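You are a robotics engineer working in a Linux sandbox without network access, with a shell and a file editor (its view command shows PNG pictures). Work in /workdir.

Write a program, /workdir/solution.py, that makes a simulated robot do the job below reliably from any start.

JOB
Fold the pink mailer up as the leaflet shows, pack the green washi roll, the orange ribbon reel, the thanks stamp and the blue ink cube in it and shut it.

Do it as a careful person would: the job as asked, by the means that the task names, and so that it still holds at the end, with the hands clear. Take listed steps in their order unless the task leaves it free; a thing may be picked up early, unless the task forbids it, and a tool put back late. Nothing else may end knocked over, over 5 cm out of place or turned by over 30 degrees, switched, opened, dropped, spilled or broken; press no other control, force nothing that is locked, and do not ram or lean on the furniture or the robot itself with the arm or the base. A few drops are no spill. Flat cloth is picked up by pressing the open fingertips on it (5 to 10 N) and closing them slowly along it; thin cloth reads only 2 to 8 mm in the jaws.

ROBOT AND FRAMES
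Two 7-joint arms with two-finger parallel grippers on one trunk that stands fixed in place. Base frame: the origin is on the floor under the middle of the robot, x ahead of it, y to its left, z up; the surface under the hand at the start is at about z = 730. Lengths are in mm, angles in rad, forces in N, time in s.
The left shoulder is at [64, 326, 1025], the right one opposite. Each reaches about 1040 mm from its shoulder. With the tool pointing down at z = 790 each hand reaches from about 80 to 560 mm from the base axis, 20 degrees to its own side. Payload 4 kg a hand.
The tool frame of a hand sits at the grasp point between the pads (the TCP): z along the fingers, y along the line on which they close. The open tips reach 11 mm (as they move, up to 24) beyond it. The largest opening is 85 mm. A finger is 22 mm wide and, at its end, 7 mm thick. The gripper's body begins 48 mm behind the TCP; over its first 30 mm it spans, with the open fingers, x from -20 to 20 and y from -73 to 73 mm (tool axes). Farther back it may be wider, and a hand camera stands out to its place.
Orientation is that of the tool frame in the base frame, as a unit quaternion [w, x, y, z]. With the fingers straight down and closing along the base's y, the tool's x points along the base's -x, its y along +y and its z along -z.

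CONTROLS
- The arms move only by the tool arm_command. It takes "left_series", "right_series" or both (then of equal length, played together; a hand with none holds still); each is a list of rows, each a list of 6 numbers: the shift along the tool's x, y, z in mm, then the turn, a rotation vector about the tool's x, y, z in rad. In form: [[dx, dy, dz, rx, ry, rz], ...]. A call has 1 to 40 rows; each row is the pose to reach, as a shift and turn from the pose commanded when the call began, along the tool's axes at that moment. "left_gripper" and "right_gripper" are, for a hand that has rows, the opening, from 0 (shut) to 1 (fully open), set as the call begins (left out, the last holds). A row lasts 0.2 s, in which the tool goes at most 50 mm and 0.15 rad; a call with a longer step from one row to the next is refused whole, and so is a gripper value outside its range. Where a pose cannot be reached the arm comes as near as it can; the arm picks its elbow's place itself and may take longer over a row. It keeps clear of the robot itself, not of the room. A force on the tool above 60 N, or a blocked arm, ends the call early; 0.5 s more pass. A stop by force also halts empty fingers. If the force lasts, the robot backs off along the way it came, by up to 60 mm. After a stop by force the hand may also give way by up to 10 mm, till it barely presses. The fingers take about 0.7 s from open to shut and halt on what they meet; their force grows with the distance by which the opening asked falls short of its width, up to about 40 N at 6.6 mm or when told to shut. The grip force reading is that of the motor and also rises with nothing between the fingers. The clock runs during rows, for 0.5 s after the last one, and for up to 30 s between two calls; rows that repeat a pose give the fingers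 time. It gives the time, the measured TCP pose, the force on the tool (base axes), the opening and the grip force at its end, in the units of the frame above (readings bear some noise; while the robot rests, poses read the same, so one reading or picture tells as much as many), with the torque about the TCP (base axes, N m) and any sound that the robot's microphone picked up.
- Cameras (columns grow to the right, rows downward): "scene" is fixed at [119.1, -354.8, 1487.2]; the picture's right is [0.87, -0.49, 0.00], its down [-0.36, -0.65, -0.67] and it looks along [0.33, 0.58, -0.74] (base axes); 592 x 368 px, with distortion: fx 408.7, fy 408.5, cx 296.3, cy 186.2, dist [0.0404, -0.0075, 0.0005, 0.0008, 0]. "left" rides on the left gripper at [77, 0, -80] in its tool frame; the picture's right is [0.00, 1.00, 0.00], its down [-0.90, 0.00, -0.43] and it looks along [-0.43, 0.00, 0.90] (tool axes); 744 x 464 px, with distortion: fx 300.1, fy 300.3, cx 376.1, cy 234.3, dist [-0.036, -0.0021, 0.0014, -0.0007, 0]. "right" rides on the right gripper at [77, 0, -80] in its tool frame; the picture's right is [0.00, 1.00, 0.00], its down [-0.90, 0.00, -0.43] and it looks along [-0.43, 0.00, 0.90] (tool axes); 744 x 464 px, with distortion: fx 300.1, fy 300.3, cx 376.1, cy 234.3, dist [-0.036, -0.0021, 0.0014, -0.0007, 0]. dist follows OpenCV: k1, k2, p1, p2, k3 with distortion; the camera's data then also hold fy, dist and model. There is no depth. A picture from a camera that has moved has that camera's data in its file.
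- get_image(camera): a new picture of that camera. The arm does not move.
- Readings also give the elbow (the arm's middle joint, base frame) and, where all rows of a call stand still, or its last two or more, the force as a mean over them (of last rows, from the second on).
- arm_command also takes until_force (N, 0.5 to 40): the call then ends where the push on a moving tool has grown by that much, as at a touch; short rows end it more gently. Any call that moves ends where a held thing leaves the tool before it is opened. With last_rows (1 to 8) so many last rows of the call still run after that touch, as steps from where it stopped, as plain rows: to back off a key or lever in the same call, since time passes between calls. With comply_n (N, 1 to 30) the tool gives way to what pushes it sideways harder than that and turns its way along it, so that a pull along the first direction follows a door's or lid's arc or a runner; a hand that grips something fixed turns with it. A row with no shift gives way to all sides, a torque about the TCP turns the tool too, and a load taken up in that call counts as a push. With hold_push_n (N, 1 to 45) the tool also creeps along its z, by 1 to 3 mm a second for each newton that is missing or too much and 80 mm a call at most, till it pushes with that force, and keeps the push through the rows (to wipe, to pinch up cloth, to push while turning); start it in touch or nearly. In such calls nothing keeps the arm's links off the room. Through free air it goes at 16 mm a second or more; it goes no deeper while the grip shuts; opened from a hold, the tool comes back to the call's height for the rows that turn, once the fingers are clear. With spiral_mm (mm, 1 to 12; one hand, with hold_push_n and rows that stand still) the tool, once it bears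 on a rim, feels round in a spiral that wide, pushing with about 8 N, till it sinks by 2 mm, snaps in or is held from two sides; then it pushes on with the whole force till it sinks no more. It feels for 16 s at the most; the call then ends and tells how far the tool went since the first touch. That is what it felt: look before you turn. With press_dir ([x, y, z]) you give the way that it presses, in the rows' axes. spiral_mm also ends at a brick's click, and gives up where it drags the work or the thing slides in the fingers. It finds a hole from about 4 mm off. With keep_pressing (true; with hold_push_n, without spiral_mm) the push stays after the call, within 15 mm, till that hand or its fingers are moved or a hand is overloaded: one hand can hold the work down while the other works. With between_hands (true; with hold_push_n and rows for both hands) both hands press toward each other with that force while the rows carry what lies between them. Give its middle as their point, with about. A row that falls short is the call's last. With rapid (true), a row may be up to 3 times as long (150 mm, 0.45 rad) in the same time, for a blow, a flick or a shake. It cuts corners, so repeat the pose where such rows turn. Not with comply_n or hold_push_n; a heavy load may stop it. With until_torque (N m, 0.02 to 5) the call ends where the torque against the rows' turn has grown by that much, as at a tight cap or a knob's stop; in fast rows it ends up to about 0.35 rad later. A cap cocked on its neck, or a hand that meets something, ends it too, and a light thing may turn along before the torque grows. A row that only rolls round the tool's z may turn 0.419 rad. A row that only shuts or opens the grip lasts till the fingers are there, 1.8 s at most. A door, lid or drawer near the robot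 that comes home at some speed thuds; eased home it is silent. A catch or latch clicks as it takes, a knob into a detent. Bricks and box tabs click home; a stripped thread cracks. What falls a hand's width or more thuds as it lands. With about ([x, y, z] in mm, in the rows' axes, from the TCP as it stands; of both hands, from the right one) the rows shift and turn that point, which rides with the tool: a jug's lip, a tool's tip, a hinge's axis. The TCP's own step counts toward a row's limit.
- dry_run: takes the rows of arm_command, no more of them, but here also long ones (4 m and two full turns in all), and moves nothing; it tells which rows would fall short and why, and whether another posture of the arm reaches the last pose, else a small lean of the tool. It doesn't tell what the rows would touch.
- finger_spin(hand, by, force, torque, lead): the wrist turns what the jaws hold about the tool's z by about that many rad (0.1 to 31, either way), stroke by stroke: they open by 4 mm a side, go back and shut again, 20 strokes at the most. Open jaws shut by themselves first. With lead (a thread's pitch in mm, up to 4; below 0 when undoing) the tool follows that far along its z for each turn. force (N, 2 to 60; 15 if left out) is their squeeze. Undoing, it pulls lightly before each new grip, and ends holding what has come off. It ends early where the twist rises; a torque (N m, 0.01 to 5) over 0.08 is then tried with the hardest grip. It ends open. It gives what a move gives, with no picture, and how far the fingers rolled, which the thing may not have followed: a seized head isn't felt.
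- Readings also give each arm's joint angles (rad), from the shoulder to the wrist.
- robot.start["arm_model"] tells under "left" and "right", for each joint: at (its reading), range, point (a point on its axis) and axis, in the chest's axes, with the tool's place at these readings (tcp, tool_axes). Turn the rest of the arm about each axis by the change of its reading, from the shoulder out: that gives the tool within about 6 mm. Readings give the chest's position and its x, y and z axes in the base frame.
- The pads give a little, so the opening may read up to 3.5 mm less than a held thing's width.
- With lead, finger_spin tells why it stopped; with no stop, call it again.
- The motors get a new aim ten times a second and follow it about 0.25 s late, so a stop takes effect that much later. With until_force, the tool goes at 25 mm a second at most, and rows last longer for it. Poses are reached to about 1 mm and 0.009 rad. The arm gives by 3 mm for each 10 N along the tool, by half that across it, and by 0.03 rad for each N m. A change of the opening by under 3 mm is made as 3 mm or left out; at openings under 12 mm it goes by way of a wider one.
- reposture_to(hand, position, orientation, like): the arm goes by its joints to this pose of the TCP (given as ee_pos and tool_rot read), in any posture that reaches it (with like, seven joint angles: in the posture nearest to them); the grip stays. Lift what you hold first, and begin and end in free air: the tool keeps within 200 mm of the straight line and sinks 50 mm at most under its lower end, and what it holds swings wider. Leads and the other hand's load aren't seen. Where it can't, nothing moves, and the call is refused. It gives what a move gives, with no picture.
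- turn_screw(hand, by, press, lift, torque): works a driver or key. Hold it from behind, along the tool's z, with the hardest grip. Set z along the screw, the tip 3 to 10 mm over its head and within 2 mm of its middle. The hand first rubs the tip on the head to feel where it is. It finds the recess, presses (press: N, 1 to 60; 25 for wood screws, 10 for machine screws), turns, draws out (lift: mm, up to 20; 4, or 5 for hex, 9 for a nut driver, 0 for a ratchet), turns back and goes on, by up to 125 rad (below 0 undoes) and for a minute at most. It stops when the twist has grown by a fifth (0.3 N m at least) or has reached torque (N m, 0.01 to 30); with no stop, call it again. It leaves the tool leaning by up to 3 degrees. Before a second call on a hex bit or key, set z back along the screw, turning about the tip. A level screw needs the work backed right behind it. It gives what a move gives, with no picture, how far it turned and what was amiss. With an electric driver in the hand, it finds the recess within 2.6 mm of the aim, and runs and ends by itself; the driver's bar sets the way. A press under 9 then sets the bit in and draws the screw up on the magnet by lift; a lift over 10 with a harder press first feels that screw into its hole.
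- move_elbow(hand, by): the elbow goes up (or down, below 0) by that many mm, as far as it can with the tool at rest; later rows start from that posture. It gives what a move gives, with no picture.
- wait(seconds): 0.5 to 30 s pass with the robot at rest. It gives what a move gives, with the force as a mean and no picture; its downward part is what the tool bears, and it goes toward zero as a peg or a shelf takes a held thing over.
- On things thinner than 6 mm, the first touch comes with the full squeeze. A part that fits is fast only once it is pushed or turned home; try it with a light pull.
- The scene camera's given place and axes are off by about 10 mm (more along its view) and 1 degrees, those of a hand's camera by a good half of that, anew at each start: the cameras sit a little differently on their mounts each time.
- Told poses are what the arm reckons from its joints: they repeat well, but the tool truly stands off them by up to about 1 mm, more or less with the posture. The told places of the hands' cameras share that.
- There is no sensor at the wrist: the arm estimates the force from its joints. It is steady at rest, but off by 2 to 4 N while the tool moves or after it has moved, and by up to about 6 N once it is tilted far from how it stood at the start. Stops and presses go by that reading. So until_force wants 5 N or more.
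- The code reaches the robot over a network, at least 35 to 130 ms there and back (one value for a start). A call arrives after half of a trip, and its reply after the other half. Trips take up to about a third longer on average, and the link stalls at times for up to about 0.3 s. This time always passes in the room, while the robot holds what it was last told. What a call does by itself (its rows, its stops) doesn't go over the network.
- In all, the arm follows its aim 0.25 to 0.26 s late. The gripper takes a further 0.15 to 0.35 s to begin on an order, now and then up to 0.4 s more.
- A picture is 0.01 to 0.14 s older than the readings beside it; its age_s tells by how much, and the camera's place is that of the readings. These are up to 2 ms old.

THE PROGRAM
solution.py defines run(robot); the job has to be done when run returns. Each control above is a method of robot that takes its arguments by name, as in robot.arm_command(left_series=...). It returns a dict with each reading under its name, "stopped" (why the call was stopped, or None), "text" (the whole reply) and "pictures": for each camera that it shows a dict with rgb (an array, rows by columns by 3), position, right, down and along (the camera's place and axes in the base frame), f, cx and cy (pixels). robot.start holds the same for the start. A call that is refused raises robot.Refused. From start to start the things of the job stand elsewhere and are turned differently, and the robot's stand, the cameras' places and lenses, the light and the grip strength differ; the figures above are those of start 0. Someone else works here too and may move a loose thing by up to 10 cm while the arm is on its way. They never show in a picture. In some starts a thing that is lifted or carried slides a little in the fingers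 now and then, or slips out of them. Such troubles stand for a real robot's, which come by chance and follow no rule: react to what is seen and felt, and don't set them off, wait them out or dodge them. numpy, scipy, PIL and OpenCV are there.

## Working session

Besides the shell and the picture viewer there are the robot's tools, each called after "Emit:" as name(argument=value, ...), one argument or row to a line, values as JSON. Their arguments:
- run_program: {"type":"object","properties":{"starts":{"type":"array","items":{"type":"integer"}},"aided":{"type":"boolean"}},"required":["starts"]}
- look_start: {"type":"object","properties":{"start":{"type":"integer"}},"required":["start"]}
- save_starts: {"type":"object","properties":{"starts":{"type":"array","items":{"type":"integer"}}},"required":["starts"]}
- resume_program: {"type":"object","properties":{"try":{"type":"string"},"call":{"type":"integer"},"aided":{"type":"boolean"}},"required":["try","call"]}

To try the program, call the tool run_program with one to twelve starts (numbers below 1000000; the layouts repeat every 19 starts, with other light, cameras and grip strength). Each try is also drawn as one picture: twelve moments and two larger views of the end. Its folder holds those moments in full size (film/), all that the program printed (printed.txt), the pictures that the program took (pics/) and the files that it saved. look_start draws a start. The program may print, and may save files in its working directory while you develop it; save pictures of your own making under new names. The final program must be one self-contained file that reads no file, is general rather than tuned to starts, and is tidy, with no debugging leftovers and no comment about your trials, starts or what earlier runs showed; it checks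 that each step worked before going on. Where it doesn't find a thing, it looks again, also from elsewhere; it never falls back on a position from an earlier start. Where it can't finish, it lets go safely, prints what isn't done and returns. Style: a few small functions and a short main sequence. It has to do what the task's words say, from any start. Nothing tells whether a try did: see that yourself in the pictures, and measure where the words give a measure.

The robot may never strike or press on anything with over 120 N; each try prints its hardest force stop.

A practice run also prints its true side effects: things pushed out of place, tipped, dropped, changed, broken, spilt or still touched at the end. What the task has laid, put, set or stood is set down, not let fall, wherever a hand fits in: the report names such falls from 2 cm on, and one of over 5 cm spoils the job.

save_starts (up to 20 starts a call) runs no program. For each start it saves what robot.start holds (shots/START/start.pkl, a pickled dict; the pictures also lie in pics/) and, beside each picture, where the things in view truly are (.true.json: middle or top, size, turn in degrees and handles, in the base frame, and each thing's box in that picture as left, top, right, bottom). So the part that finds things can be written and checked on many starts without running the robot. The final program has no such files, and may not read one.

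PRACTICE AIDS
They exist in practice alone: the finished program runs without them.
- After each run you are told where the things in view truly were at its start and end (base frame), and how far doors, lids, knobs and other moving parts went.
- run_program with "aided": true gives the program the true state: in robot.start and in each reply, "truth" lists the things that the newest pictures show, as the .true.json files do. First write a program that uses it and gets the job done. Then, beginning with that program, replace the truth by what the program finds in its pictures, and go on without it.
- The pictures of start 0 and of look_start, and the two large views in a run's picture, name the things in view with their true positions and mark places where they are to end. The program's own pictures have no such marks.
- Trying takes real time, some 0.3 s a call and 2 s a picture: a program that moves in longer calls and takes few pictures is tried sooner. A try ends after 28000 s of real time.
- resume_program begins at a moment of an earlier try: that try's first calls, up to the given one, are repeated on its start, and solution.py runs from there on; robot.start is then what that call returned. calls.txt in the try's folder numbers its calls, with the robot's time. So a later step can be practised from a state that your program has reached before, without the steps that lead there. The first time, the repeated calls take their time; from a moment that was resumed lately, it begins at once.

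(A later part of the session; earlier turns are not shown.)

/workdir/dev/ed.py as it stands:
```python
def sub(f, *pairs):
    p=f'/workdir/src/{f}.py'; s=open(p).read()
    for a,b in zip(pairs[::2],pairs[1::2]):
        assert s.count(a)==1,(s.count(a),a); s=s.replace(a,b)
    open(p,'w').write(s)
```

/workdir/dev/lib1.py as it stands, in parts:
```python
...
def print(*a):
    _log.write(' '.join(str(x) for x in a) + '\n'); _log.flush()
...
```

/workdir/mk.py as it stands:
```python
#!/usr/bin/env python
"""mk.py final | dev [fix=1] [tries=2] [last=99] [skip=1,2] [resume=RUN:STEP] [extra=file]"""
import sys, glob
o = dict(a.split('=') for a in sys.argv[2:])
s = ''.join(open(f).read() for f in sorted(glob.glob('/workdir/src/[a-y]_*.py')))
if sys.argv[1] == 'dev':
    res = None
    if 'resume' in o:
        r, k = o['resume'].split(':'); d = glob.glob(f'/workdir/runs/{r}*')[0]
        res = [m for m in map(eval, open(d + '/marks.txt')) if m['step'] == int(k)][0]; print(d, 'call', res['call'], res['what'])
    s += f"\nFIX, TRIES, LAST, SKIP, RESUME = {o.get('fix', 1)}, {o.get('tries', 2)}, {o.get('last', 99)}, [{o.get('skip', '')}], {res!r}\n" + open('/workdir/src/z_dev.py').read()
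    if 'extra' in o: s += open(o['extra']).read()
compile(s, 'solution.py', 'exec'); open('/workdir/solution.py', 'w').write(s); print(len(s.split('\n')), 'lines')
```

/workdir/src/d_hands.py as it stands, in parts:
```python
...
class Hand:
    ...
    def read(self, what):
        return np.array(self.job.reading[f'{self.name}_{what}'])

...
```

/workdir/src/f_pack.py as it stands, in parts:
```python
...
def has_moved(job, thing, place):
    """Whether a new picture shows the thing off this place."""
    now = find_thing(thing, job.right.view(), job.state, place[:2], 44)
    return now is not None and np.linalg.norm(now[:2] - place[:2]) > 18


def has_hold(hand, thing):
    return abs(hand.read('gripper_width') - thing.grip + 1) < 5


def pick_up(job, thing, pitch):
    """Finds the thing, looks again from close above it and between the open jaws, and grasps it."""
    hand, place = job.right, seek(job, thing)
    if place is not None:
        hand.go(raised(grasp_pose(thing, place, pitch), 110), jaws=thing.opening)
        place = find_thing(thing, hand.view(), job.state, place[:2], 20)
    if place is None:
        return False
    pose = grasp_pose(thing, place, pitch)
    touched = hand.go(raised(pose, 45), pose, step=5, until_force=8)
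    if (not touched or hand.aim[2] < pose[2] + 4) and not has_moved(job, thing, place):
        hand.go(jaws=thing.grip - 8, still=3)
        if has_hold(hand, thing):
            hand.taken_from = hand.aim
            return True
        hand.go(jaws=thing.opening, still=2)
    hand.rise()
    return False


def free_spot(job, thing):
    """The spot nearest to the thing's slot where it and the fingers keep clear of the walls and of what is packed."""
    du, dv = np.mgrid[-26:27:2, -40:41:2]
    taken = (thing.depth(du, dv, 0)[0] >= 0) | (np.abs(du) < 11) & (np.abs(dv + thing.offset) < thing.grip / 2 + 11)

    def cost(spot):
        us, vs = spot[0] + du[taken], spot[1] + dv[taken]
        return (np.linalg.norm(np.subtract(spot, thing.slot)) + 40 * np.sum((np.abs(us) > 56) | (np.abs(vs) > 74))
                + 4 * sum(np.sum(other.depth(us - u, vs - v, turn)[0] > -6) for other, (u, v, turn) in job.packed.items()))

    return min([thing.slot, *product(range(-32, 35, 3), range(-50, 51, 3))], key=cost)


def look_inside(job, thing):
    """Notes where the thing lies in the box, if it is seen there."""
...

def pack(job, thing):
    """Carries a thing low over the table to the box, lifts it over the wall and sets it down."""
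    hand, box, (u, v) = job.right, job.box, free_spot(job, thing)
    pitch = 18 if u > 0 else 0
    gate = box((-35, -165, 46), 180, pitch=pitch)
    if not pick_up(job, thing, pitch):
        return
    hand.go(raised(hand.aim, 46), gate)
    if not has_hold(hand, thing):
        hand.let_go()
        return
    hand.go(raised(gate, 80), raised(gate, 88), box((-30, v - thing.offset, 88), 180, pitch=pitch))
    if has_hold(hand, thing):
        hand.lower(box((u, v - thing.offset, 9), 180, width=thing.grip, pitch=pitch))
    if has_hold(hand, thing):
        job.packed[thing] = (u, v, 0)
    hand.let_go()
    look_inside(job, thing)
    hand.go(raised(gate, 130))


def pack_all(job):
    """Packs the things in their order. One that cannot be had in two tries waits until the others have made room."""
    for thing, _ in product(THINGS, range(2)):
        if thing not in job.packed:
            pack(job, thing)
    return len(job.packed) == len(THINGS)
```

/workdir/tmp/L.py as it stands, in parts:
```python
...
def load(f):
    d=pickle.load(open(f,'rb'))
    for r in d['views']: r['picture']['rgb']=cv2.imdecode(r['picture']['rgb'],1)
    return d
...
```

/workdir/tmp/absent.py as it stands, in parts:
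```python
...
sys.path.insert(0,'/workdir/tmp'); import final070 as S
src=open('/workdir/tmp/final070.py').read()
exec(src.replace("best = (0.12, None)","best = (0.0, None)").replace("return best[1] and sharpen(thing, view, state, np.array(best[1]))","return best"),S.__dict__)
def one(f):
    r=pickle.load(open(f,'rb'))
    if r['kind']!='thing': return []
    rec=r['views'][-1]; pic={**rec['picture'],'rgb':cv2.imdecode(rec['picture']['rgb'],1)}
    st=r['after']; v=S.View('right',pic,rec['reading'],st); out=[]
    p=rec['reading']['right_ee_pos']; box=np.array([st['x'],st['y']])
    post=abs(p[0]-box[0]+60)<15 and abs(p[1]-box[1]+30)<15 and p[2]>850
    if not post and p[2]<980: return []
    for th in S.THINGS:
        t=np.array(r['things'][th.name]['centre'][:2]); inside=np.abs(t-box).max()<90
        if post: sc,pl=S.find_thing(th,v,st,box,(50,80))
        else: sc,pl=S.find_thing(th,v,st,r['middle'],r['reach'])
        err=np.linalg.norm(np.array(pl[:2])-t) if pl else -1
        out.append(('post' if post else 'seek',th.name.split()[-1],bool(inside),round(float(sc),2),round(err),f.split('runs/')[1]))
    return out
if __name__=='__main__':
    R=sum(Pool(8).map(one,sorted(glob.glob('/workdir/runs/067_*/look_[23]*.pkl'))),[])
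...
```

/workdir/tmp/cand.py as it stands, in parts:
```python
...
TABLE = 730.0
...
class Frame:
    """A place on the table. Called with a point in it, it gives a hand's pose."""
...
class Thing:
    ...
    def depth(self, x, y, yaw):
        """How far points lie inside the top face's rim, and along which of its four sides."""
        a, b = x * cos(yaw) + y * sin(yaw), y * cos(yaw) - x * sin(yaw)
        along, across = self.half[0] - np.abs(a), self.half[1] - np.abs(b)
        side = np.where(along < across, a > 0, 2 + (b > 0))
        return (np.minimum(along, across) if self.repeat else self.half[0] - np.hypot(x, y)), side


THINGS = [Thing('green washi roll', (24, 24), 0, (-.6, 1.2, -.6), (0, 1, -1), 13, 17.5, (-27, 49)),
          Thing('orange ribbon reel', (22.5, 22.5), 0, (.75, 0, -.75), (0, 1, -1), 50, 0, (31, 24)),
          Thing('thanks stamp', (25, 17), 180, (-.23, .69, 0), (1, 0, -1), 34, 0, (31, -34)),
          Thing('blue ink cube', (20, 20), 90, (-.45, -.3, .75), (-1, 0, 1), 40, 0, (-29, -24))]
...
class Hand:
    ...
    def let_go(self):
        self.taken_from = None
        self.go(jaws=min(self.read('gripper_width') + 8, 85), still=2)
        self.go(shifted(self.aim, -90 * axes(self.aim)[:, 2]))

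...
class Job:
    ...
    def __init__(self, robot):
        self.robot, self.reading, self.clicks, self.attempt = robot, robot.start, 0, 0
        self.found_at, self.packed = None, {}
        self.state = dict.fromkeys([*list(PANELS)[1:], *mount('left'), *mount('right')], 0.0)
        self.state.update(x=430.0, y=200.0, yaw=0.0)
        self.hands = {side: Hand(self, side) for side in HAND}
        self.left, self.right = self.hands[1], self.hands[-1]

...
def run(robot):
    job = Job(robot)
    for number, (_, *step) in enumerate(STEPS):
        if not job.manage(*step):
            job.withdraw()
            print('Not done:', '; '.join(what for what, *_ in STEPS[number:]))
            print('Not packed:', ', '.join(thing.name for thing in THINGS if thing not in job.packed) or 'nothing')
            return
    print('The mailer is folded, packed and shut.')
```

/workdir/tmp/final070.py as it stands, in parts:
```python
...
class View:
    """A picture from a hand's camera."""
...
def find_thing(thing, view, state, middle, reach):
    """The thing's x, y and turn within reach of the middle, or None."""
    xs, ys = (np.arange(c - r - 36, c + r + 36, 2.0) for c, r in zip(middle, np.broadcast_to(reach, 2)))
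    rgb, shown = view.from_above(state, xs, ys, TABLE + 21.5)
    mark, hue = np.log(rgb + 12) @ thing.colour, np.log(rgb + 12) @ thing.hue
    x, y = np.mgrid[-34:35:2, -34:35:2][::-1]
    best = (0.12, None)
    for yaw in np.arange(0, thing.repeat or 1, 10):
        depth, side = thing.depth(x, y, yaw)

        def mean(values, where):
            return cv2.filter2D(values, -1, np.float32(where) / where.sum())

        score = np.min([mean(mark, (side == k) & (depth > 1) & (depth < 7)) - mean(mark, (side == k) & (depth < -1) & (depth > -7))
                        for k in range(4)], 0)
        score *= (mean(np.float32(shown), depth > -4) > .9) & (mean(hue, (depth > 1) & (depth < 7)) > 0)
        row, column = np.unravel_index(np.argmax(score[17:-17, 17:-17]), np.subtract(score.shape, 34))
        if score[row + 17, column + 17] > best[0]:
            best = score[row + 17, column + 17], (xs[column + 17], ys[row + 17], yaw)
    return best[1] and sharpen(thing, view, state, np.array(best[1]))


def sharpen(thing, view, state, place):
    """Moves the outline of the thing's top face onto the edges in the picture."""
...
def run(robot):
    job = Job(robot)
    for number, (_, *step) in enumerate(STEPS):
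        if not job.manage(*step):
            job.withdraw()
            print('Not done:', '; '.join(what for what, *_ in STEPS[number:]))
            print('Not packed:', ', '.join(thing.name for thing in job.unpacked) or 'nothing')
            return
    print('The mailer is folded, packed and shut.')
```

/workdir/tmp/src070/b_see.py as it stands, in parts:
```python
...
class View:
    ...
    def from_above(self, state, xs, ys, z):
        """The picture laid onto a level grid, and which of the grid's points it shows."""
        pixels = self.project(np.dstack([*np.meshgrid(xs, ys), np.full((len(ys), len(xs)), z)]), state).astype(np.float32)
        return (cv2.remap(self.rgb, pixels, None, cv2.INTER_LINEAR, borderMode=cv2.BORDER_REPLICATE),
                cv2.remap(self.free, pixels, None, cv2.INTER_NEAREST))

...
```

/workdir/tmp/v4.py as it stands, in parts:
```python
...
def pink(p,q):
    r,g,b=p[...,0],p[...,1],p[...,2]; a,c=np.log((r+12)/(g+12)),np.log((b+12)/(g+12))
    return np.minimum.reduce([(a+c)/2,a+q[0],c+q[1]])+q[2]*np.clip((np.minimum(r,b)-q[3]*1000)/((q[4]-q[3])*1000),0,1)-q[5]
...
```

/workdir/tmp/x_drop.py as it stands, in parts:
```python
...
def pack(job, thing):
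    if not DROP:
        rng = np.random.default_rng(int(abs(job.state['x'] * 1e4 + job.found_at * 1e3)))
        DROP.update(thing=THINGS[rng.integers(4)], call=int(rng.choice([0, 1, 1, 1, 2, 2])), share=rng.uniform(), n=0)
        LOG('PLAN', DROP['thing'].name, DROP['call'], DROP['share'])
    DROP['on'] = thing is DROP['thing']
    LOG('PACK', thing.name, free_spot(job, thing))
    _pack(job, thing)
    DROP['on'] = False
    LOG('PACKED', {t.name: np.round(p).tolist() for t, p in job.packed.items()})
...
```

View /workdir/tmp/v.png

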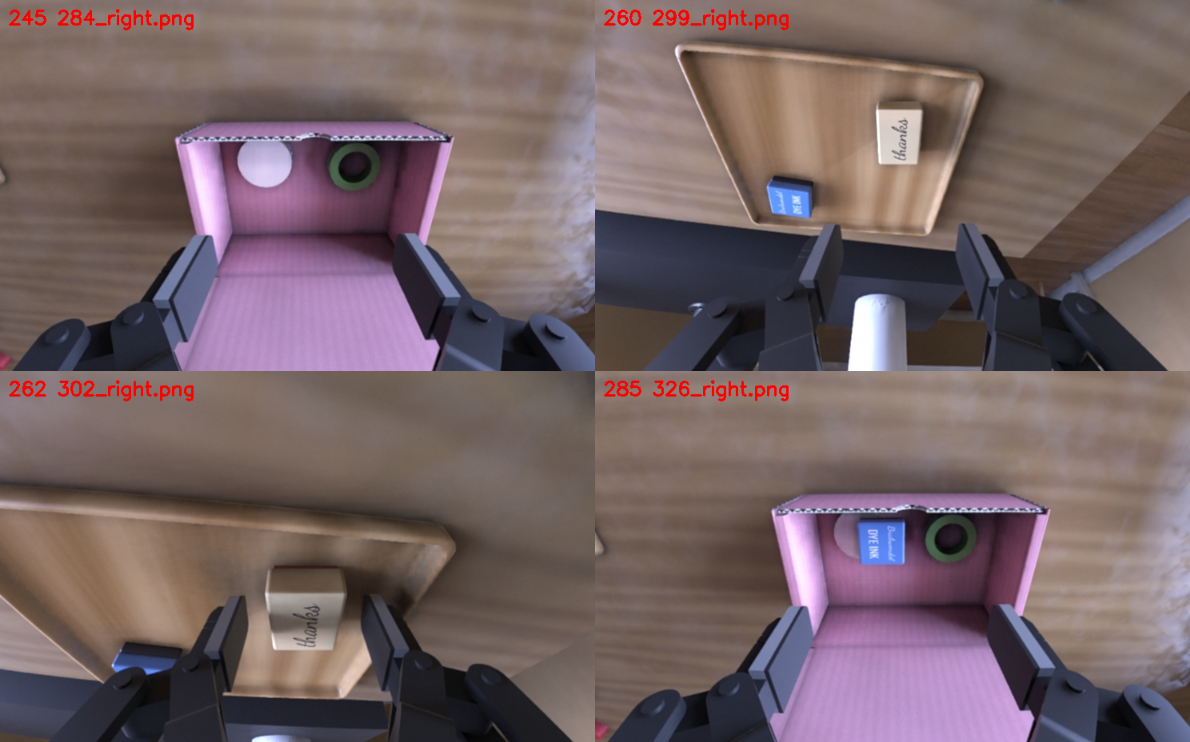

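```bash
cd /workdir; cat src/b_see.py | sed -n 1,60p; python - <<'EOF'
import glob,re
n=0
for f in sorted(glob.glob('/workdir/runs/0[4-7]*/log.txt')):
    L=open(f).read().split('\n'); inp=False; seen=False
    for i,l in enumerate(L):
        if l.startswith('STEP'): inp='pack' in l; seen|=inp
        if inp and 'held thing left' in l and not any('DROP' in x for x in L[i-2:i]): print(f.split('/')[3], L[i-1][:110],'\n      ', l[:150])
    n+=seen
print(n)
EOF
```

```text
# ---------------------------------------------------------------- seeing the mailer

def mount(hand):
    """The names of the unknown shifts and turns of a hand's camera on its mount."""
    return [f'{hand}_mount_{i}' for i in range(6)]


def robot_balls(reading):
    """Balls (x, y, z, radius) that cover the grippers and forearms."""
    balls = []
    for hand in HANDS:
        tool = tool_axes(reading, hand)
        half, point = reading[hand + '_gripper_width'] / 2, np.array(reading[hand + '_ee_pos'])
        elbow = (reading[hand + '_elbow'] - point) @ tool
        chains = [[(0, s * (half + 4), 15 - shortening(2 * half), 14), (0, s * (half + 8), -15, 15), (0, s * (half + 20), -38, 17),
                   (0, s * 48, -76, 22)] for s in HAND]
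        chains += [[(0, 0, -72, 28), (0, 0, -135, 54), (0, 0, -310, 54), (*elbow, 60)],
                   [(80, 0, -95, 36), (55, 35, -160, 36), (55, -35, -160, 36)]]
        for chain in chains:
            for a, b in zip(chain, chain[1:]):
                balls += [np.r_[point + tool @ c[:3], c[3]] for c in np.linspace(a, b, 8)]
    return np.array(balls)


class View:
    """A picture from a hand's camera."""

    def __init__(self, hand, picture, reading, state):
        self.hand, self.picture = hand, picture
        self.rgb = cv2.GaussianBlur(picture['rgb'].astype(np.float32), (0, 0), 0.7)
        red, green, blue = self.rgb.transpose(2, 0, 1)
        self.magenta = (red + blue) / 2 - green
        redder, bluer = np.log((red + 12) / (green + 12)), np.log((blue + 12) / (green + 12))
        clipped = np.clip((np.minimum(red, blue) - 218) / 35, 0, 1)
        self.pink = np.minimum(np.minimum.reduce([(redder + bluer) / 2, redder + .05, bluer + .17]) + .13 * clipped, .22)
        position, turn = self.camera(state)
        rows, columns = np.mgrid[1.5:red.shape[0]:4, 1.5:red.shape[1]:4]
        rays = np.dstack([(columns - picture['cx']) / picture['f'], (rows - picture['cy']) / picture['fy']])
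        rays = np.dstack([rays * (1 - picture['dist'][0] * np.sum(rays ** 2, 2, keepdims=True)), np.ones(rows.shape)])
        balls = robot_balls(reading)
        centres = (balls[:, :3] - position) @ turn
        gap = np.sum(centres ** 2, 1) - balls[:, 3] ** 2
        hidden = rays @ centres[gap > 3000].T > np.linalg.norm(rays, axis=2, keepdims=True) * np.sqrt(gap[gap > 3000])
        self.free = cv2.resize(np.uint8(~hidden.any(2)), red.shape[::-1], interpolation=cv2.INTER_NEAREST)
        white = (bluer > -.02) & (green > np.mean(green))
        self.against = (np.clip((0.135 - self.pink) / 0.04, -1, 1 - .8 * white) * self.free)[::2, ::2].astype(np.float32)
        self.against *= min(np.linalg.norm(position - [state['x'], state['y'], TABLE]) / 300, 1) ** 2

    def camera(self, state):
        told = np.array([self.picture[k] for k in ('right', 'down', 'along')]).T
        error = np.array([state[k] + state.get((self, k), 0) for k in mount(self.hand)])
        return self.picture['position'] + told @ error[:3], told @ rot(error[3:])

    def project(self, points, state):
        position, turn = self.camera(state)
        seen = (points - position) @ turn
        x, y = (np.clip(seen[..., i] / np.maximum(seen[..., 2], 10), -2.2, 2.2) for i in (0, 1))
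        c, r2 = self.picture, x * x + y * y
        k1, k2, p1, p2, _ = c['dist']
        gain = 1 + k1 * np.minimum(r2, 3) + k2 * np.minimum(r2, 3) ** 2
072_start504   239 t438 r(-34,-166,46;180) e(1,-1,-0) F(1,1,-0) w50 | box(0,-0,1) y-0 reel(-35,-166,52;-14,t0)  
         240 t440 r(-30,15,86;180) e(0,-9,-2) F(0,-2,0) w42 | box(0,-0,1) y-0 reel(-31,-43,12;14,t180)  !! stopped in row 7 (right hand): the held thing left
70
```

```bash
cd /workdir && cat > tmp/injaw.py <<'EOF'
import sys,glob,pickle,cv2,numpy as np
from multiprocessing import Pool
sys.path.insert(0,'/workdir/tmp'); import final070 as S
src=open('/workdir/tmp/final070.py').read()
exec(src.replace("best = (0.12, None)","best = (0.0, None)").replace("return best[1] and sharpen(thing, view, state, np.array(best[1]))","return best"),S.__dict__)
def one(f):
    r=pickle.load(open(f,'rb'))
    if r['kind']!='thing' or np.ndim(r['reach']) or r['reach']!=44: return []
    rec=r['views'][-1]; pic={**rec['picture'],'rgb':cv2.imdecode(rec['picture']['rgb'],1)}
    st=r['after']; v=S.View('right',pic,rec['reading'],st)
    if rec['reading']['right_ee_pos'][2]>790: return []
    th=[t for t in S.THINGS if t.name==r['name']][0]
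    t=np.array(r['things'][th.name]['centre'][:2])
    sc,pl=S.find_thing(th,v,st,r['middle'],44); s0,p0=S.find_thing(th,v,st,r['middle'],8)
    return [(th.name.split()[-1],round(float(sc),2),round(np.linalg.norm(np.array(pl[:2])-t)) if pl else -1,round(float(s0),2),round(np.linalg.norm(t-r['middle'])),f.split('runs/')[1])]
if __name__=='__main__':
    R=sum(Pool(8).map(one,sorted(glob.glob('/workdir/runs/0[67]*/look_*.pkl'))),[])
    for n in ('roll','reel','stamp','cube'):
        L=[x for x in R if x[0]==n]
        print(n,len(L),'right',sorted(x[1] for x in L if 0<=x[2]<14))
        print('   wrong',sorted([x[1:] for x in L if not 0<=x[2]<14])[::-1][:6])
        print('   moved',[x[1:] for x in L if x[4]>8])
EOF
python tmp/injaw.py
```

```text
roll 35 right []
   wrong [(0.03, 40, 0.0, 0, '072_start506/look_219.pkl'), (0.03, 38, 0.0, 1, '067_start403/look_257.pkl'), (0.03, 37, 0.0, 2, '067_start407/look_253.pkl'), (0.03, 35, 0.0, 2, '072_start502/look_224.pkl'), (0.03, 35, 0.0, 1, '072_start509/look_217.pkl'), (0.03, 34, 0.0, 0, '072_start508/look_221.pkl')]
   moved []
reel 35 right [0.28, 0.32, 0.32, 0.32, 0.33, 0.34, 0.35, 0.35, 0.36, 0.36, 0.36, 0.37, 0.37, 0.37, 0.38, 0.38, 0.38, 0.39, 0.39, 0.39, 0.4, 0.4, 0.41, 0.42, 0.43, 0.43, 0.44, 0.44, 0.45, 0.46, 0.47, 0.47, 0.47, 0.48]
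   wrong [(0.02, 52, 0.02, 67, '064_start222/look_223.pkl')]
   moved [(0.02, 52, 0.02, 67, '064_start222/look_223.pkl')]
stamp 44 right [0.1, 0.13, 0.14, 0.15, 0.15, 0.16, 0.16, 0.17, 0.17, 0.17, 0.17, 0.18, 0.18, 0.18, 0.18, 0.19, 0.19, 0.2, 0.2, 0.2, 0.2, 0.21, 0.21, 0.21, 0.22, 0.22, 0.23, 0.23, 0.23, 0.24, 0.27, 0.27]
   wrong [(0.14, 36, 0.1, 1, '072_start504/look_319.pkl'), (0.14, 34, 0.11, 1, '072_start504/look_269.pkl'), (0.14, 34, 0.1, 1, '072_start504/look_312.pkl'), (0.13, 35, 0.07, 1, '072_start509/look_249.pkl'), (0.13, 34, 0.1, 1, '072_start504/look_380.pkl'), (0.13, 34, 0.1, 1, '072_start504/look_262.pkl')]
   moved [(0.06, 60, 0.06, 93, '072_start508/look_266.pkl')]
cube 38 right [0.14, 0.25, 0.3, 0.43, 0.45, 0.46, 0.47, 0.48, 0.48, 0.48, 0.49, 0.5, 0.5, 0.5, 0.5, 0.51, 0.51, 0.52, 0.52, 0.53, 0.53, 0.54, 0.54, 0.54, 0.54, 0.54, 0.55, 0.55, 0.55, 0.55, 0.55, 0.56, 0.56, 0.57, 0.57, 0.58, 0.59]
   wrong [(0.28, 17, 0.28, 2, '063_start224/look_206.pkl')]
   moved []
```

```bash
cd /workdir && sed -n 60,85p src/b_see.py; cat > tmp/floor.py <<'EOF'
import sys,glob,pickle,cv2,numpy as np
sys.path.insert(0,'/workdir/tmp'); import cand as S
rows=[]
for d in sorted(glob.glob('/workdir/runs/072_*')):
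    ims=[];areas=[]
    for f in sorted(glob.glob(d+'/look_[23]*.pkl')):
        r=pickle.load(open(f,'rb'))
        if r['kind']!='thing' or not np.ndim(r['reach']) or r['reach'][0]!=44: continue
        rec=r['views'][-1]; pic={**rec['picture'],'rgb':cv2.imdecode(rec['picture']['rgb'],1)}
        st=r['after']; v=S.View('right',pic,rec['reading'],st)
        us,vs=np.arange(-70,71,2.),np.arange(-100,101,2.)
        rgb,shown=v.from_above(st,st['x']+us,st['y']+vs,S.TABLE+21.5)
        hue=np.log(rgb[...,::2]+12)-np.log(rgb[...,1:2]+12)
        U,V=np.meshgrid(us,vs); floor=(np.abs(U)<51)&(np.abs(V)<87)
        m=np.min(hue-np.median(hue[floor],0),2)
        fil=cv2.morphologyEx(np.uint8((m<-.15)&floor&shown),cv2.MORPH_OPEN,np.ones((3,3)))
        areas.append(int(fil.sum()*4))
        im=rgb[...,::-1].clip(0,255).astype(np.uint8).copy(); g=np.dstack([np.uint8(np.clip(-m*400+60,0,255))]*3); g[fil>0,0]=0; g[~shown.astype(bool)]=(0,0,90)
        ims.append(np.hstack([im,g]))
    print(d[-3:],areas)
    ims=(ims+[ims[0]*0]*5)[:5]; rows.append(np.hstack(ims))
cv2.imwrite('/workdir/tmp/v.png',cv2.resize(np.vstack(rows),None,fx=1.5,fy=1.5))
EOF
python tmp/floor.py
```

```text
        gain = 1 + k1 * np.minimum(r2, 3) + k2 * np.minimum(r2, 3) ** 2
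        return np.stack([c['cx'] + c['f'] * (x * gain + 2 * p1 * x * y + p2 * (r2 + 2 * x * x)),
                         c['cy'] + c['fy'] * (y * gain + 2 * p2 * x * y + p1 * (r2 + 2 * y * y))], -1)

    def from_above(self, state, xs, ys, z):
        """The picture laid onto a level grid, and which of the grid's points it shows."""
        pixels = self.project(np.dstack([*np.meshgrid(xs, ys), np.full((len(ys), len(xs)), z)]), state).astype(np.float32)
        return (cv2.remap(self.rgb, pixels, None, cv2.INTER_LINEAR, borderMode=cv2.BORDER_REPLICATE),
                cv2.remap(self.free, pixels, None, cv2.INTER_NEAREST))

    def silhouette(self, state, placed, shrink=1):
        mask = np.zeros(self.free[::shrink, ::shrink].shape, np.uint8)
        corners = [CORNERS[name] @ turn.T + shift for name, (turn, shift) in placed.items()]
        drawn = np.round(self.project(np.vstack(corners), state) * 8 / shrink).astype(np.int32)
        for polygon in np.split(drawn, np.cumsum([len(c) for c in corners])[:-1]):
            cv2.fillPoly(mask, [polygon], 1, shift=3)
        return mask

    def edges(self, state, reach):
        """Where the picture shows the silhouette's edges: panel -> points, pixels, the pixels' normals."""
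        placed, found = placements(state), {}
        faces = {name: 1.5 * Z * np.sign((self.camera(state)[0] - shift) @ turn[:, 2]) for name, (turn, shift) in placed.items()}
        inside = self.silhouette(state, {name: (turn, shift + turn @ faces[name]) for name, (turn, shift) in placed.items()})
        inside = cv2.morphologyEx(inside, cv2.MORPH_CLOSE, np.ones((5, 5), np.uint8))
        offsets = np.arange(-reach - 3, reach + 3.1, 0.5)
        step = np.r_[np.ones(4), 0.5, 0, -0.5, -np.ones(4)] / 4.5
500 [1708, 3820, 5472, 7092]
501 [1636, 3776, 5212, 6756]
502 [1724, 3992, 5620, 5608, 7004]
503 [1608, 3900, 5340, 7000]
504 [1648, 3576, 4388]
505 [1736, 3696, 5448, 7300]
506 [1716, 3860, 5668, 7168]
507 [1712, 3744, 5504, 6984]
508 [1716, 3888, 5568, 7240]
509 [1792, 3916, 5580, 7392]
```

View /workdir/tmp/v.png

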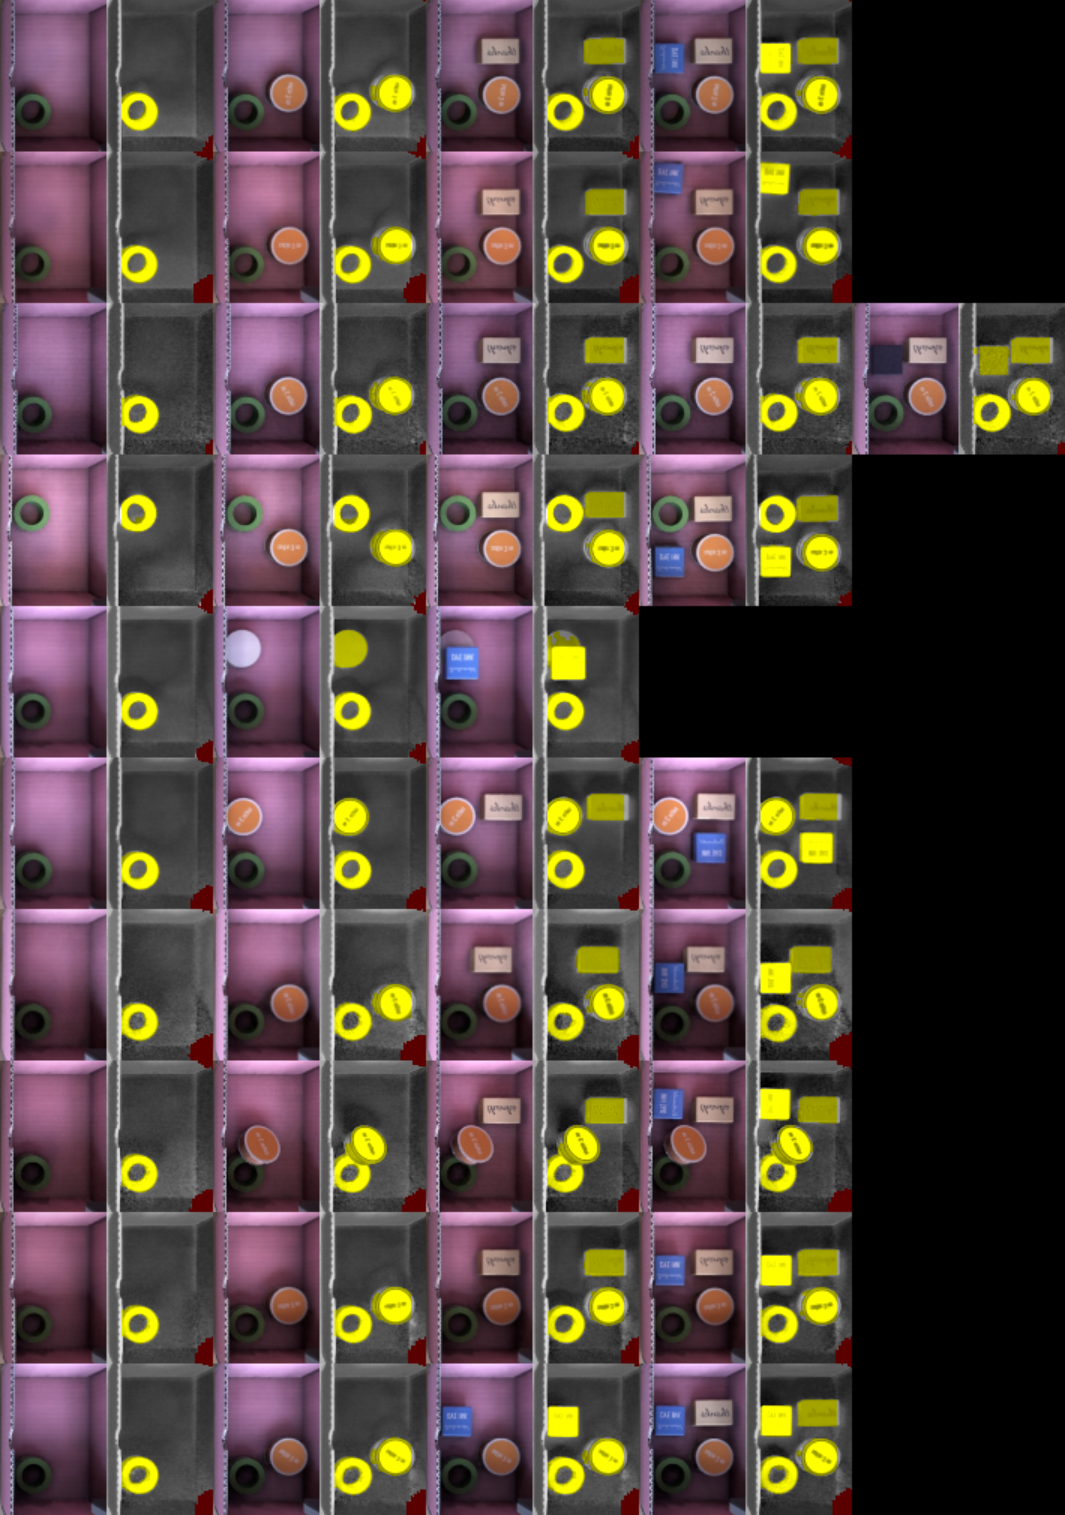

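```bash
cd /workdir && python - <<'EOF'
import sys; sys.path.insert(0,'dev')
from ed import sub
s=open('src/f_pack.py').read()
i,j=s.index('def free_spot'),s.index('def pack(')
s=s[:i]+'''def look_inside(job):
    """The points (u, v) of the box's floor at which something covers the pink."""
    box, steps = job.box, np.arange(-100, 101, 2.0)
    job.right.go(box((-30, -10, 130), 180), jaws=85)
    rgb, shown = job.right.view().from_above(job.state, box.origin[0] + steps, box.origin[1] + steps, TABLE + 21.5)
    points = np.dstack(np.meshgrid(steps, steps)) @ box.turn[:2, :2]
    floor = np.all(np.abs(points) < (51, 87), 2) & (shown > 0)
    hue = np.log((rgb[..., ::2] + 12) / (rgb[..., 1:2] + 12))
    covered = floor & (np.min(hue - np.median(hue[floor], 0), 2) < -0.15)
    return points[cv2.morphologyEx(np.uint8(covered), cv2.MORPH_OPEN, np.ones((3, 3))) > 0]


def free_spot(job, thing):
    """The spot nearest to the thing's slot where it and the fingers keep clear of what lies in the box."""
    def cost(spot):
        du, dv = (job.covered - spot).T
        in_the_way = (thing.depth(du, dv, 0)[0] > -3) | (np.abs(du) < 13) & (np.abs(dv + thing.offset) < thing.grip / 2 + 12)
        return np.linalg.norm(np.subtract(spot, thing.slot)) + 2 * in_the_way.sum()

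    most = 62 - thing.grip / 2 - thing.offset
    return min([thing.slot, *product(range(-29, 32, 3), np.linspace(-most, most, 29))], key=cost)


'''+s[j:]
open('src/f_pack.py','w').write(s)
sub('f_pack', '''    if has_hold(hand, thing):
        job.packed[thing] = (u, v, 0)
    hand.let_go()
    look_inside(job, thing)
''','''    set_down = has_hold(hand, thing)
    hand.let_go()
    before, job.covered = job.covered, look_inside(job)
    if set_down or len(job.covered) > len(before) + 125:
        job.unpacked.remove(thing)
''', '''lifts it over the wall and sets it down."""''', '''lifts it over the wall and sets it down.

    One that slips out over the box is packed, too, if it is seen to cover more of the floor.
    """''',
'''        if thing not in job.packed:
            pack(job, thing)
    return len(job.packed) == len(THINGS)''', '''        if thing in job.unpacked:
            pack(job, thing)
    return not job.unpacked''',
'''    """Whether a new picture shows the thing off this place."""
    now = find_thing(thing, job.right.view(), job.state, place[:2], 44)''',
'''    """Whether a new picture plainly shows the thing off this place."""
    now = find_thing(thing, job.right.view(), job.state, place[:2], 44, contrast=0.18 + 0.1 * job.attempt)''')
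sub('d_hands', "self.found_at, self.packed = None, {}", "self.found_at, self.unpacked, self.covered = None, list(THINGS), np.zeros((0, 2))")
sub('h_run', "thing.name for thing in THINGS if thing not in job.packed)", "thing.name for thing in job.unpacked)")
EOF
./mk.py final && cp solution.py tmp/cand.py && cp tmp/final070.py solution.py && cat > tmp/floor2.py <<'EOF'
import sys,glob,pickle,cv2,numpy as np
sys.path.insert(0,'/workdir/tmp'); import cand as S
for d in sorted(glob.glob('/workdir/runs/072_*')):
    out=[]
    for f in sorted(glob.glob(d+'/look_[23]*.pkl')):
        r=pickle.load(open(f,'rb'))
        if r['kind']!='thing' or not np.ndim(r['reach']) or r['reach'][0]!=44: continue
        rec=r['views'][-1]; pic={**rec['picture'],'rgb':cv2.imdecode(rec['picture']['rgb'],1)}
        st=r['after']; v=S.View('right',pic,rec['reading'],st)
        class H:
            go=lambda *a,**k:0
            view=lambda s:v
        class J: right=H(); state=st; box=S.Frame(st['x'],st['y'],st['yaw'])
        J.covered=S.look_inside(J)
        k=[t.name for t in S.THINGS].index(r['name'])
        out.append((len(J.covered), tuple(int(round(x)) for x in S.free_spot(J,S.THINGS[k+1])) if k<3 else ''))
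    print(d[-3:],out)
EOF
python tmp/floor2.py
```

```text
1135 lines
500 [(427, (31, 24)), (955, (31, -34)), (1368, (-29, -24)), (1773, '')]
501 [(409, (31, 24)), (945, (31, -34)), (1303, (-29, -24)), (1695, '')]
502 [(431, (31, 24)), (998, (31, -34)), (1405, (-29, -24)), (1402, ''), (1751, '')]
503 [(402, (31, 24)), (975, (31, -34)), (1335, (-29, 36)), (1750, '')]
504 [(412, (31, 24)), (894, (31, -34)), (1097, '')]
505 [(434, (31, 24)), (924, (31, -34)), (1362, (16, 15)), (1825, '')]
506 [(430, (31, 24)), (965, (31, -34)), (1417, (-29, -6)), (1792, '')]
507 [(428, (31, 24)), (936, (31, -34)), (1376, (-29, -42)), (1746, '')]
508 [(429, (31, 24)), (972, (31, -34)), (1392, (-29, -24)), (1810, '')]
509 [(448, (31, 24)), (979, (31, -34)), (1395, ''), (1848, (-5, 6))]
```

```bash
cd /workdir && sed -n '/^STEP 1 /,/^STEP 2 /p' runs/072_start507/log.txt | cut -c1-200 | head -30; echo; for s in 500 501 502 503 504 505 506 508 509; do sed -n '/^STEP 1 /,/^STEP 2 /p' runs/072_start$s/log.txt | grep -E " l\(|H\(" | cut -c1-80 | sed -n '3,9p' | awk '{printf "%s %s %s | ", substr($3,1,1), $5, ($6 ~ /^H/ ? $6 : "")}'; echo; done
```

```text
STEP 1 lift the front wall try 1 t=33 real=71
  15 t36 l(8,-10,129;1) e(0,0,-1) F(0,3,-0) | box(-0,-1,1) y0 
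  16 t38 l(7,-10,10;1) e(-1,-0,-0) F(0,4,-0) | box(-0,-1,1) y0 
  17 t40 l(8,-10,7;1) e(0,-0,-3) F(-7,3,29) | box(-0,-1,1) y0 
  18 t42 l(8,-10,7;0) e(7,2,10) F(7,0,42) | box(-0,-1,1) y0 
LOOK 20 n=[83, 63] at(390.9,139.0,-29.1)  err(-0.1,1.0,-0.1) 
  21 t43 r(-142,-31,109;61) e(-0,-1,-1) F(2,1,1) H(7,1,42) | box(1,-1,1) y0 
  22 t46 r(-132,-30,4;61) e(-7,0,5) F(-8,-1,9) H(7,1,42) | box(1,-1,1) y0 
  23 t48 r(-131,-30,4;61) e(-5,-0,5) F(-20,1,8) H(7,1,42) | box(1,-1,1) y0 
  24 t49 r(-129,-30,4;61) e(-24,-0,-51) F(1,1,2) | box(5,1,1) y1  !! stopped in row 3 (left hand): the force on the tool passed its limit at 60 N (the readings are from after the stop); cmd=meas
BLOCKED stopped in row 3 (left hand): the force on the tool passed its limit at 60 N (the readings are from after the stop); the commanded pose is now the measured one
  25 t50 l(16,14,50;0) e(-0,-1,-1) F(1,2,-1) | box(5,0,1) y1 
  26 t51 r(-122,-43,51;61) e(-1,0,-0) F(1,1,0) | box(5,0,1) y1 
  27 t52 r(-121,-44,111;61) e(1,-1,1) F(-0,1,-1) | box(5,0,1) y1 
  28 t56 r(57,-164,210;178) e(0,-1,-0) F(0,3,1) | box(5,0,1) y1 
  29 t57 l(16,13,110;0) e(0,-1,-0) F(-0,4,-0) | box(5,0,1) y1 
  30 t62 l(-109,134,211;183) e(-0,-0,1) F(2,3,-0) | box(5,0,1) y1 
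  31 t63 r(57,-163,210;178) e(1,-0,-0) F(0,2,1) | box(5,0,1) y1 
  32 t64 r(57,-163,210;178) e(1,-0,-0) F(0,2,1) | box(5,0,1) y1 
LOOK 34 n=[240, 219] at(395.4,137.0,-27.8)  err(0.4,-0.0,0.2) 
STEP 1 lift the front wall try 2 t=64 real=152
  35 t70 l(7,-10,130;2) e(-1,-0,-0) F(0,4,0) | box(-0,-0,1) y-0 
  36 t72 l(7,-10,9;2) e(-1,-0,-1) F(-1,3,0) | box(-0,-0,1) y-0 
  37 t74 l(8,-10,7;2) e(0,-0,-3) F(-8,4,30) | box(1,0,1) y-0 
  38 t76 l(8,-10,7;2) e(7,2,10) F(7,4,42) | box(1,0,1) y-0 
LOOK 40 n=[85, 169] at(395.4,136.7,-27.8)  err(0.4,-0.3,0.2) 
  41 t80 r(-142,-31,109;62) e(0,-1,-1) F(-0,-0,-1) H(7,4,42) | box(-0,0,1) y-0 
  42 t83 r(-133,-30,4;63) e(-8,-0,5) F(-8,1,9) H(7,4,42) | box(-0,0,1) y-0 
  43 t85 r(-131,-30,4;63) e(-6,-0,5) F(-20,3,8) H(8,4,42) | box(-0,0,1) y-0 
  44 t90 r(-89,-32,61;63) e(16,-2,6) F(-11,-6,16) H(10,4,42) | box(2,0,1) y1 F=68 

l F(-6,2,28)  | l F(5,0,42)  | r F(0,1,-2) H(5,0,42) | r F(-11,-5,9) H(6,0,42) | r F(-20,-5,12) H(6,0,42) | r F(-11,-4,12) H(6,0,42) | r F(1,-0,1) H(5,0,42) | 
l F(-5,5,28)  | l F(6,3,42)  | r F(-2,1,1) H(6,3,42) | r F(-10,-3,9) H(7,3,42) | r F(-20,-6,12) H(7,3,41) | r F(-12,-5,12) H(7,3,41) | r F(-0,-0,-1) H(7,3,42) | 
l F(-5,-0,29)  | l F(6,-2,41)  | r F(1,-0,0) H(6,-2,41) | r F(-6,1,6) H(6,-2,41) | r F(-19,0,8) H(7,-2,41) | r F(-10,-5,16) H(8,-2,40) | r F(0,1,-1) H(7,-2,41) | 
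l F(-8,3,29)  | l F(4,1,42)  | r F(-0,-1,-3) H(4,1,42) | r F(-10,-1,9) H(4,1,42) | r F(-20,-1,10) H(4,1,42) | r F(-12,-5,13) H(7,0,41) | r F(1,-1,-2) H(7,-0,42) | 
l F(-9,0,30)  | l F(6,-1,41)  | r F(1,2,1) H(6,-1,41) | r F(-8,-2,8) H(6,-1,41) | r F(-20,-0,8) H(7,-1,41) | r F(-9,-4,15) H(8,-2,40) | r F(1,-1,-1) H(8,-2,40) | 
l F(-4,1,28)  | l F(6,1,41)  | r F(0,-1,-1) H(6,1,41) | r F(-9,-1,7) H(6,1,40) | r F(-20,-3,9) H(7,1,40) | r F(-12,-8,14) H(8,1,42) | r F(0,-1,-1) H(8,0,43) | 
l F(-5,3,27)  | l F(6,8,43)  | r F(0,-0,1) H(6,8,43) | r F(-13,-4,14) H(6,7,42) | r F(-21,-4,16) H(6,7,42) | r F(-11,-3,12) H(6,7,42) | r F(1,-1,-2) H(6,7,43) | 
l F(-3,1,28)  | l F(5,1,43)  | r F(1,0,1) H(5,1,43) | r F(-9,-2,6) H(5,1,43) | r F(-21,-6,10) H(6,1,42) | r F(-7,-4,11) H(6,1,43) | r F(1,2,1) H(5,1,43) | 
l F(-4,3,28)  | l F(6,2,43)  | r F(1,-1,-0) H(6,1,43) | r F(-11,-1,8) H(6,1,43) | r F(-20,-1,9) H(7,1,42) | r F(-12,-5,15) H(8,1,41) | r F(1,-1,-0) H(8,1,42) | 
```

```bash
cd /workdir; sed -i "s/    LOG('PACKED'.*/    LOG('LEFT', [t.name for t in job.unpacked], len(job.covered))/; s/    if not DROP:/    if not DROP and 'PLAN' in globals(): DROP.update(thing=THINGS[PLAN[0]], call=PLAN[1], share=PLAN[2], n=0)\n    if not DROP:/" tmp/x_drop.py && (cat tmp/x_drop.py; echo "PLAN = (0, 2, 0.6949646580457778)") > tmp/x_drop2.py && ./mk.py dev fix=0 tries=4 extra=tmp/x_drop2.py resume=072_start504:16
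```

```text
/workdir/runs/072_start504 call 212 pack the things
1280 lines
```

Emit:
resume_program(
  try="072_start504",
  call=212,
  aided=true,
)

```text
start 504: the program ran to its end; ended at 639 s after 129 calls; force stops 0; side effects: swap tape was dropped, not set down; green washi roll was let fall 5 cm into its place; picture: runs/073_start504/film.png
truly, at the start (base frame, mm): pink mailer middle [436.0, 158.0, 731.0], turned -109.0 degrees; green washi roll middle [335.0, -298.0, 743.0], turned -175.0 degrees; pink mailer inside top [440.0, 157.0, 733.0], turned -109.0 degrees; orange ribbon reel middle [412.0, -191.0, 743.0], turned -15.0 degrees; thanks stamp middle [421.0, -291.0, 743.0], turned 11.0 degrees; blue ink cube middle [327.0, -198.0, 743.0], turned -1.0 degrees; pink mailer back wall middle [527.0, 127.0, 731.0], turned to -0.0 degrees (shut 90.0, open 0.0); pink mailer lid middle [615.0, 96.0, 731.0], turned to -0.0 degrees (shut 90.0, open 0.0); pink mailer right back ear middle [485.0, 10.0, 731.0], turned to 0.0 degrees (shut 90.0, open 0.0); pink mailer right lid wing middle [580.0, -9.0, 731.0], turned to 0.0 degrees (shut 90.0, open 0.0); pink mailer right outer wall middle [394.0, 35.0, 731.0], turned to 0.0 degrees (shut 90.0, open 0.0); pink mailer left back ear middle [566.0, 244.0, 731.0], turned to 0.0 degrees (shut 90.0, open 0.0); pink mailer left lid wing middle [653.0, 200.0, 731.0], turned to 0.0 degrees (shut 90.0, open 0.0); pink mailer tuck flap middle [701.0, 66.0, 731.0], turned to -0.0 degrees (shut 90.0, open 0.0); pink mailer right wall top middle [382.0, 2.0, 731.0], turned to 0.0 degrees (shut 90.0, open 0.0); teal t-shirt middle [638.0, -399.0, 763.0], its own corners (two of the hem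, then the upper outer ends) [[559.0, -347.0, 732.0], [734.0, -326.0, 735.0], [705.0, -395.0, 731.0], [617.0, -403.0, 731.0]], the middle of its top edge [702.0, -416.0, 732.0], 18% lying open
truly, at the end (base frame, mm): pink mailer left wall top middle [453.0, 293.0, 795.0], turned to 89.9 degrees (shut 90.0, open 0.0); pink mailer left outer wall middle [453.0, 296.0, 763.0], turned to 89.6 degrees (shut 90.0, open 0.0); pink mailer left lid wing middle [453.0, 282.0, 769.0], turned to 95.6 degrees (shut 90.0, open 0.0); pink mailer left inner wall middle [453.0, 289.0, 764.0], turned to 89.5 degrees (shut 90.0, open 0.0); pink mailer right wall top middle [458.0, 102.0, 795.0], turned to 88.5 degrees (shut 90.0, open 0.0); pink mailer lid middle [455.0, 197.0, 792.0], turned to 91.0 degrees (shut 90.0, open 0.0); pink mailer right outer wall middle [458.0, 99.0, 763.0], turned to 89.6 degrees (shut 90.0, open 0.0); pink mailer right lid wing middle [457.0, 113.0, 769.0], turned to 95.8 degrees (shut 90.0, open 0.0); pink mailer right inner wall middle [457.0, 106.0, 764.0], turned to 90.8 degrees (shut 90.0, open 0.0); pink mailer front wall middle [391.0, 196.0, 763.0], turned to 89.2 degrees (shut 90.0, open 0.0); pink mailer tuck flap middle [394.0, 196.0, 762.0], turned to 88.6 degrees (shut 90.0, open 0.0); pink mailer back wall middle [518.0, 199.0, 763.0], turned to 91.1 degrees (shut 90.0, open 0.0); bamboo tray middle [374.0, -245.0, 737.0], turned 5.0 degrees
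truly, parts that move: pink mailer back wall turns from 90 (shut) to 0 (open) degrees: -0 at the start, -0.1 to 136 on the way, 91.1 at the end; pink mailer lid turns from 90 (shut) to 0 (open) degrees: -0 at the start, -0.9 to 91 on the way, 91 at the end; pink mailer right back ear turns from 90 (shut) to 0 (open) degrees: 0 at the start, -1.3 to 135.2 on the way, 89.6 at the end; pink mailer right lid wing turns from 90 (shut) to 0 (open) degrees: 0 at the start, 0 to 172 on the way, 95.8 at the end; pink mailer right outer wall turns from 90 (shut) to 0 (open) degrees: 0 at the start, -0.1 to 90.5 on the way, 89.6 at the end; pink mailer left back ear turns from 90 (shut) to 0 (open) degrees: 0 at the start, -1.3 to 137.2 on the way, 89.6 at the end; pink mailer left lid wing turns from 90 (shut) to 0 (open) degrees: 0 at the start, 0 to 172 on the way, 95.6 at the end; pink mailer tuck flap turns from 90 (shut) to 0 (open) degrees: -0 at the start, -0 to 119.1 on the way, 88.6 at the end
END
```

```bash
cd /workdir && sed -n '/^STEP 16/,/^STEP 17/p' runs/073_start504/log.txt | grep -E "^(FIND|PACK |DROP|LEFT)|held thing" | cut -c1-150; cat src/f_pack.py | sed -n 20,60p
```

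```text
PACK green washi roll (-27, 49)
FIND 214 green washi roll [ 334.4 -299.1    0.1] err -1,-1,-0
FIND 216 green washi roll [ 334.7 -298.7   -3.5] err -0,-1,-0
FIND 218 green washi roll None 
DROP
LEFT ['orange ribbon reel', 'thanks stamp', 'blue ink cube'] 428
PACK orange ribbon reel (31, 24)
FIND 233 orange ribbon reel [ 410.9 -191.9   -1.3] err -1,-1,0
FIND 235 orange ribbon reel [ 412.  -192.     2.4] err 0,-1,0
FIND 237 orange ribbon reel [ 412.1 -191.9    2. ] err 0,-1,0
LEFT ['thanks stamp', 'blue ink cube'] 965
PACK thanks stamp (31, -34)
FIND 249 thanks stamp [ 419.6 -291.    11.2] err -1,-0,0
FIND 251 thanks stamp [ 420.4 -291.8   11.1] err -1,-1,0
FIND 253 thanks stamp None 
LEFT ['blue ink cube'] 1411
PACK blue ink cube (-29, -24)
FIND 265 blue ink cube [ 326.1 -199.    -1.7] err -1,-1,-1
FIND 267 blue ink cube [ 325.6 -198.9   -1.2] err -1,-1,-0
FIND 269 blue ink cube [ 325.4 -199.    -0.5] err -2,-1,0
LEFT [] 1833

def grasp_pose(thing, place, pitch):
    """The grasp that is nearest to the heading in the box, among those that the right arm reaches with ease."""
    turns = place[2] + np.arange(-360, 361, thing.repeat) if thing.repeat else np.arange(-120, 181, 30)
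    poses = [Frame(*place[:2], turn - 180)((0, -thing.offset, 10), 180, width=thing.grip, pitch=pitch)
             for turn in turns if -130 <= turn <= 208]
    return min(poses, key=lambda pose: abs(pose[3] - 180)
               + 10 * max(abs(np.linalg.norm(pose[:3] - 333 * axes(pose)[:, 2] - RIGHT_SHOULDER) - 470) - 195, 0))


def has_moved(job, thing, place):
    """Whether a new picture plainly shows the thing off this place."""
    now = find_thing(thing, job.right.view(), job.state, place[:2], 44, contrast=0.18 + 0.1 * job.attempt)
    return now is not None and np.linalg.norm(now[:2] - place[:2]) > 18


def has_hold(hand, thing):
    return abs(hand.read('gripper_width') - thing.grip + 1) < 5


def pick_up(job, thing, pitch):
    """Finds the thing, looks again from close above it and between the open jaws, and grasps it."""
    hand, place = job.right, seek(job, thing)
    if place is not None:
        hand.go(raised(grasp_pose(thing, place, pitch), 110), jaws=thing.opening)
        place = find_thing(thing, hand.view(), job.state, place[:2], 20)
    if place is None:
        return False
    pose = grasp_pose(thing, place, pitch)
    touched = hand.go(raised(pose, 45), pose, step=5, until_force=8)
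    if (not touched or hand.aim[2] < pose[2] + 4) and not has_moved(job, thing, place):
        hand.go(jaws=thing.grip - 8, still=3)
        if has_hold(hand, thing):
            hand.taken_from = hand.aim
            return True
        hand.go(jaws=thing.opening, still=2)
    hand.rise()
    return False


def look_inside(job):
```

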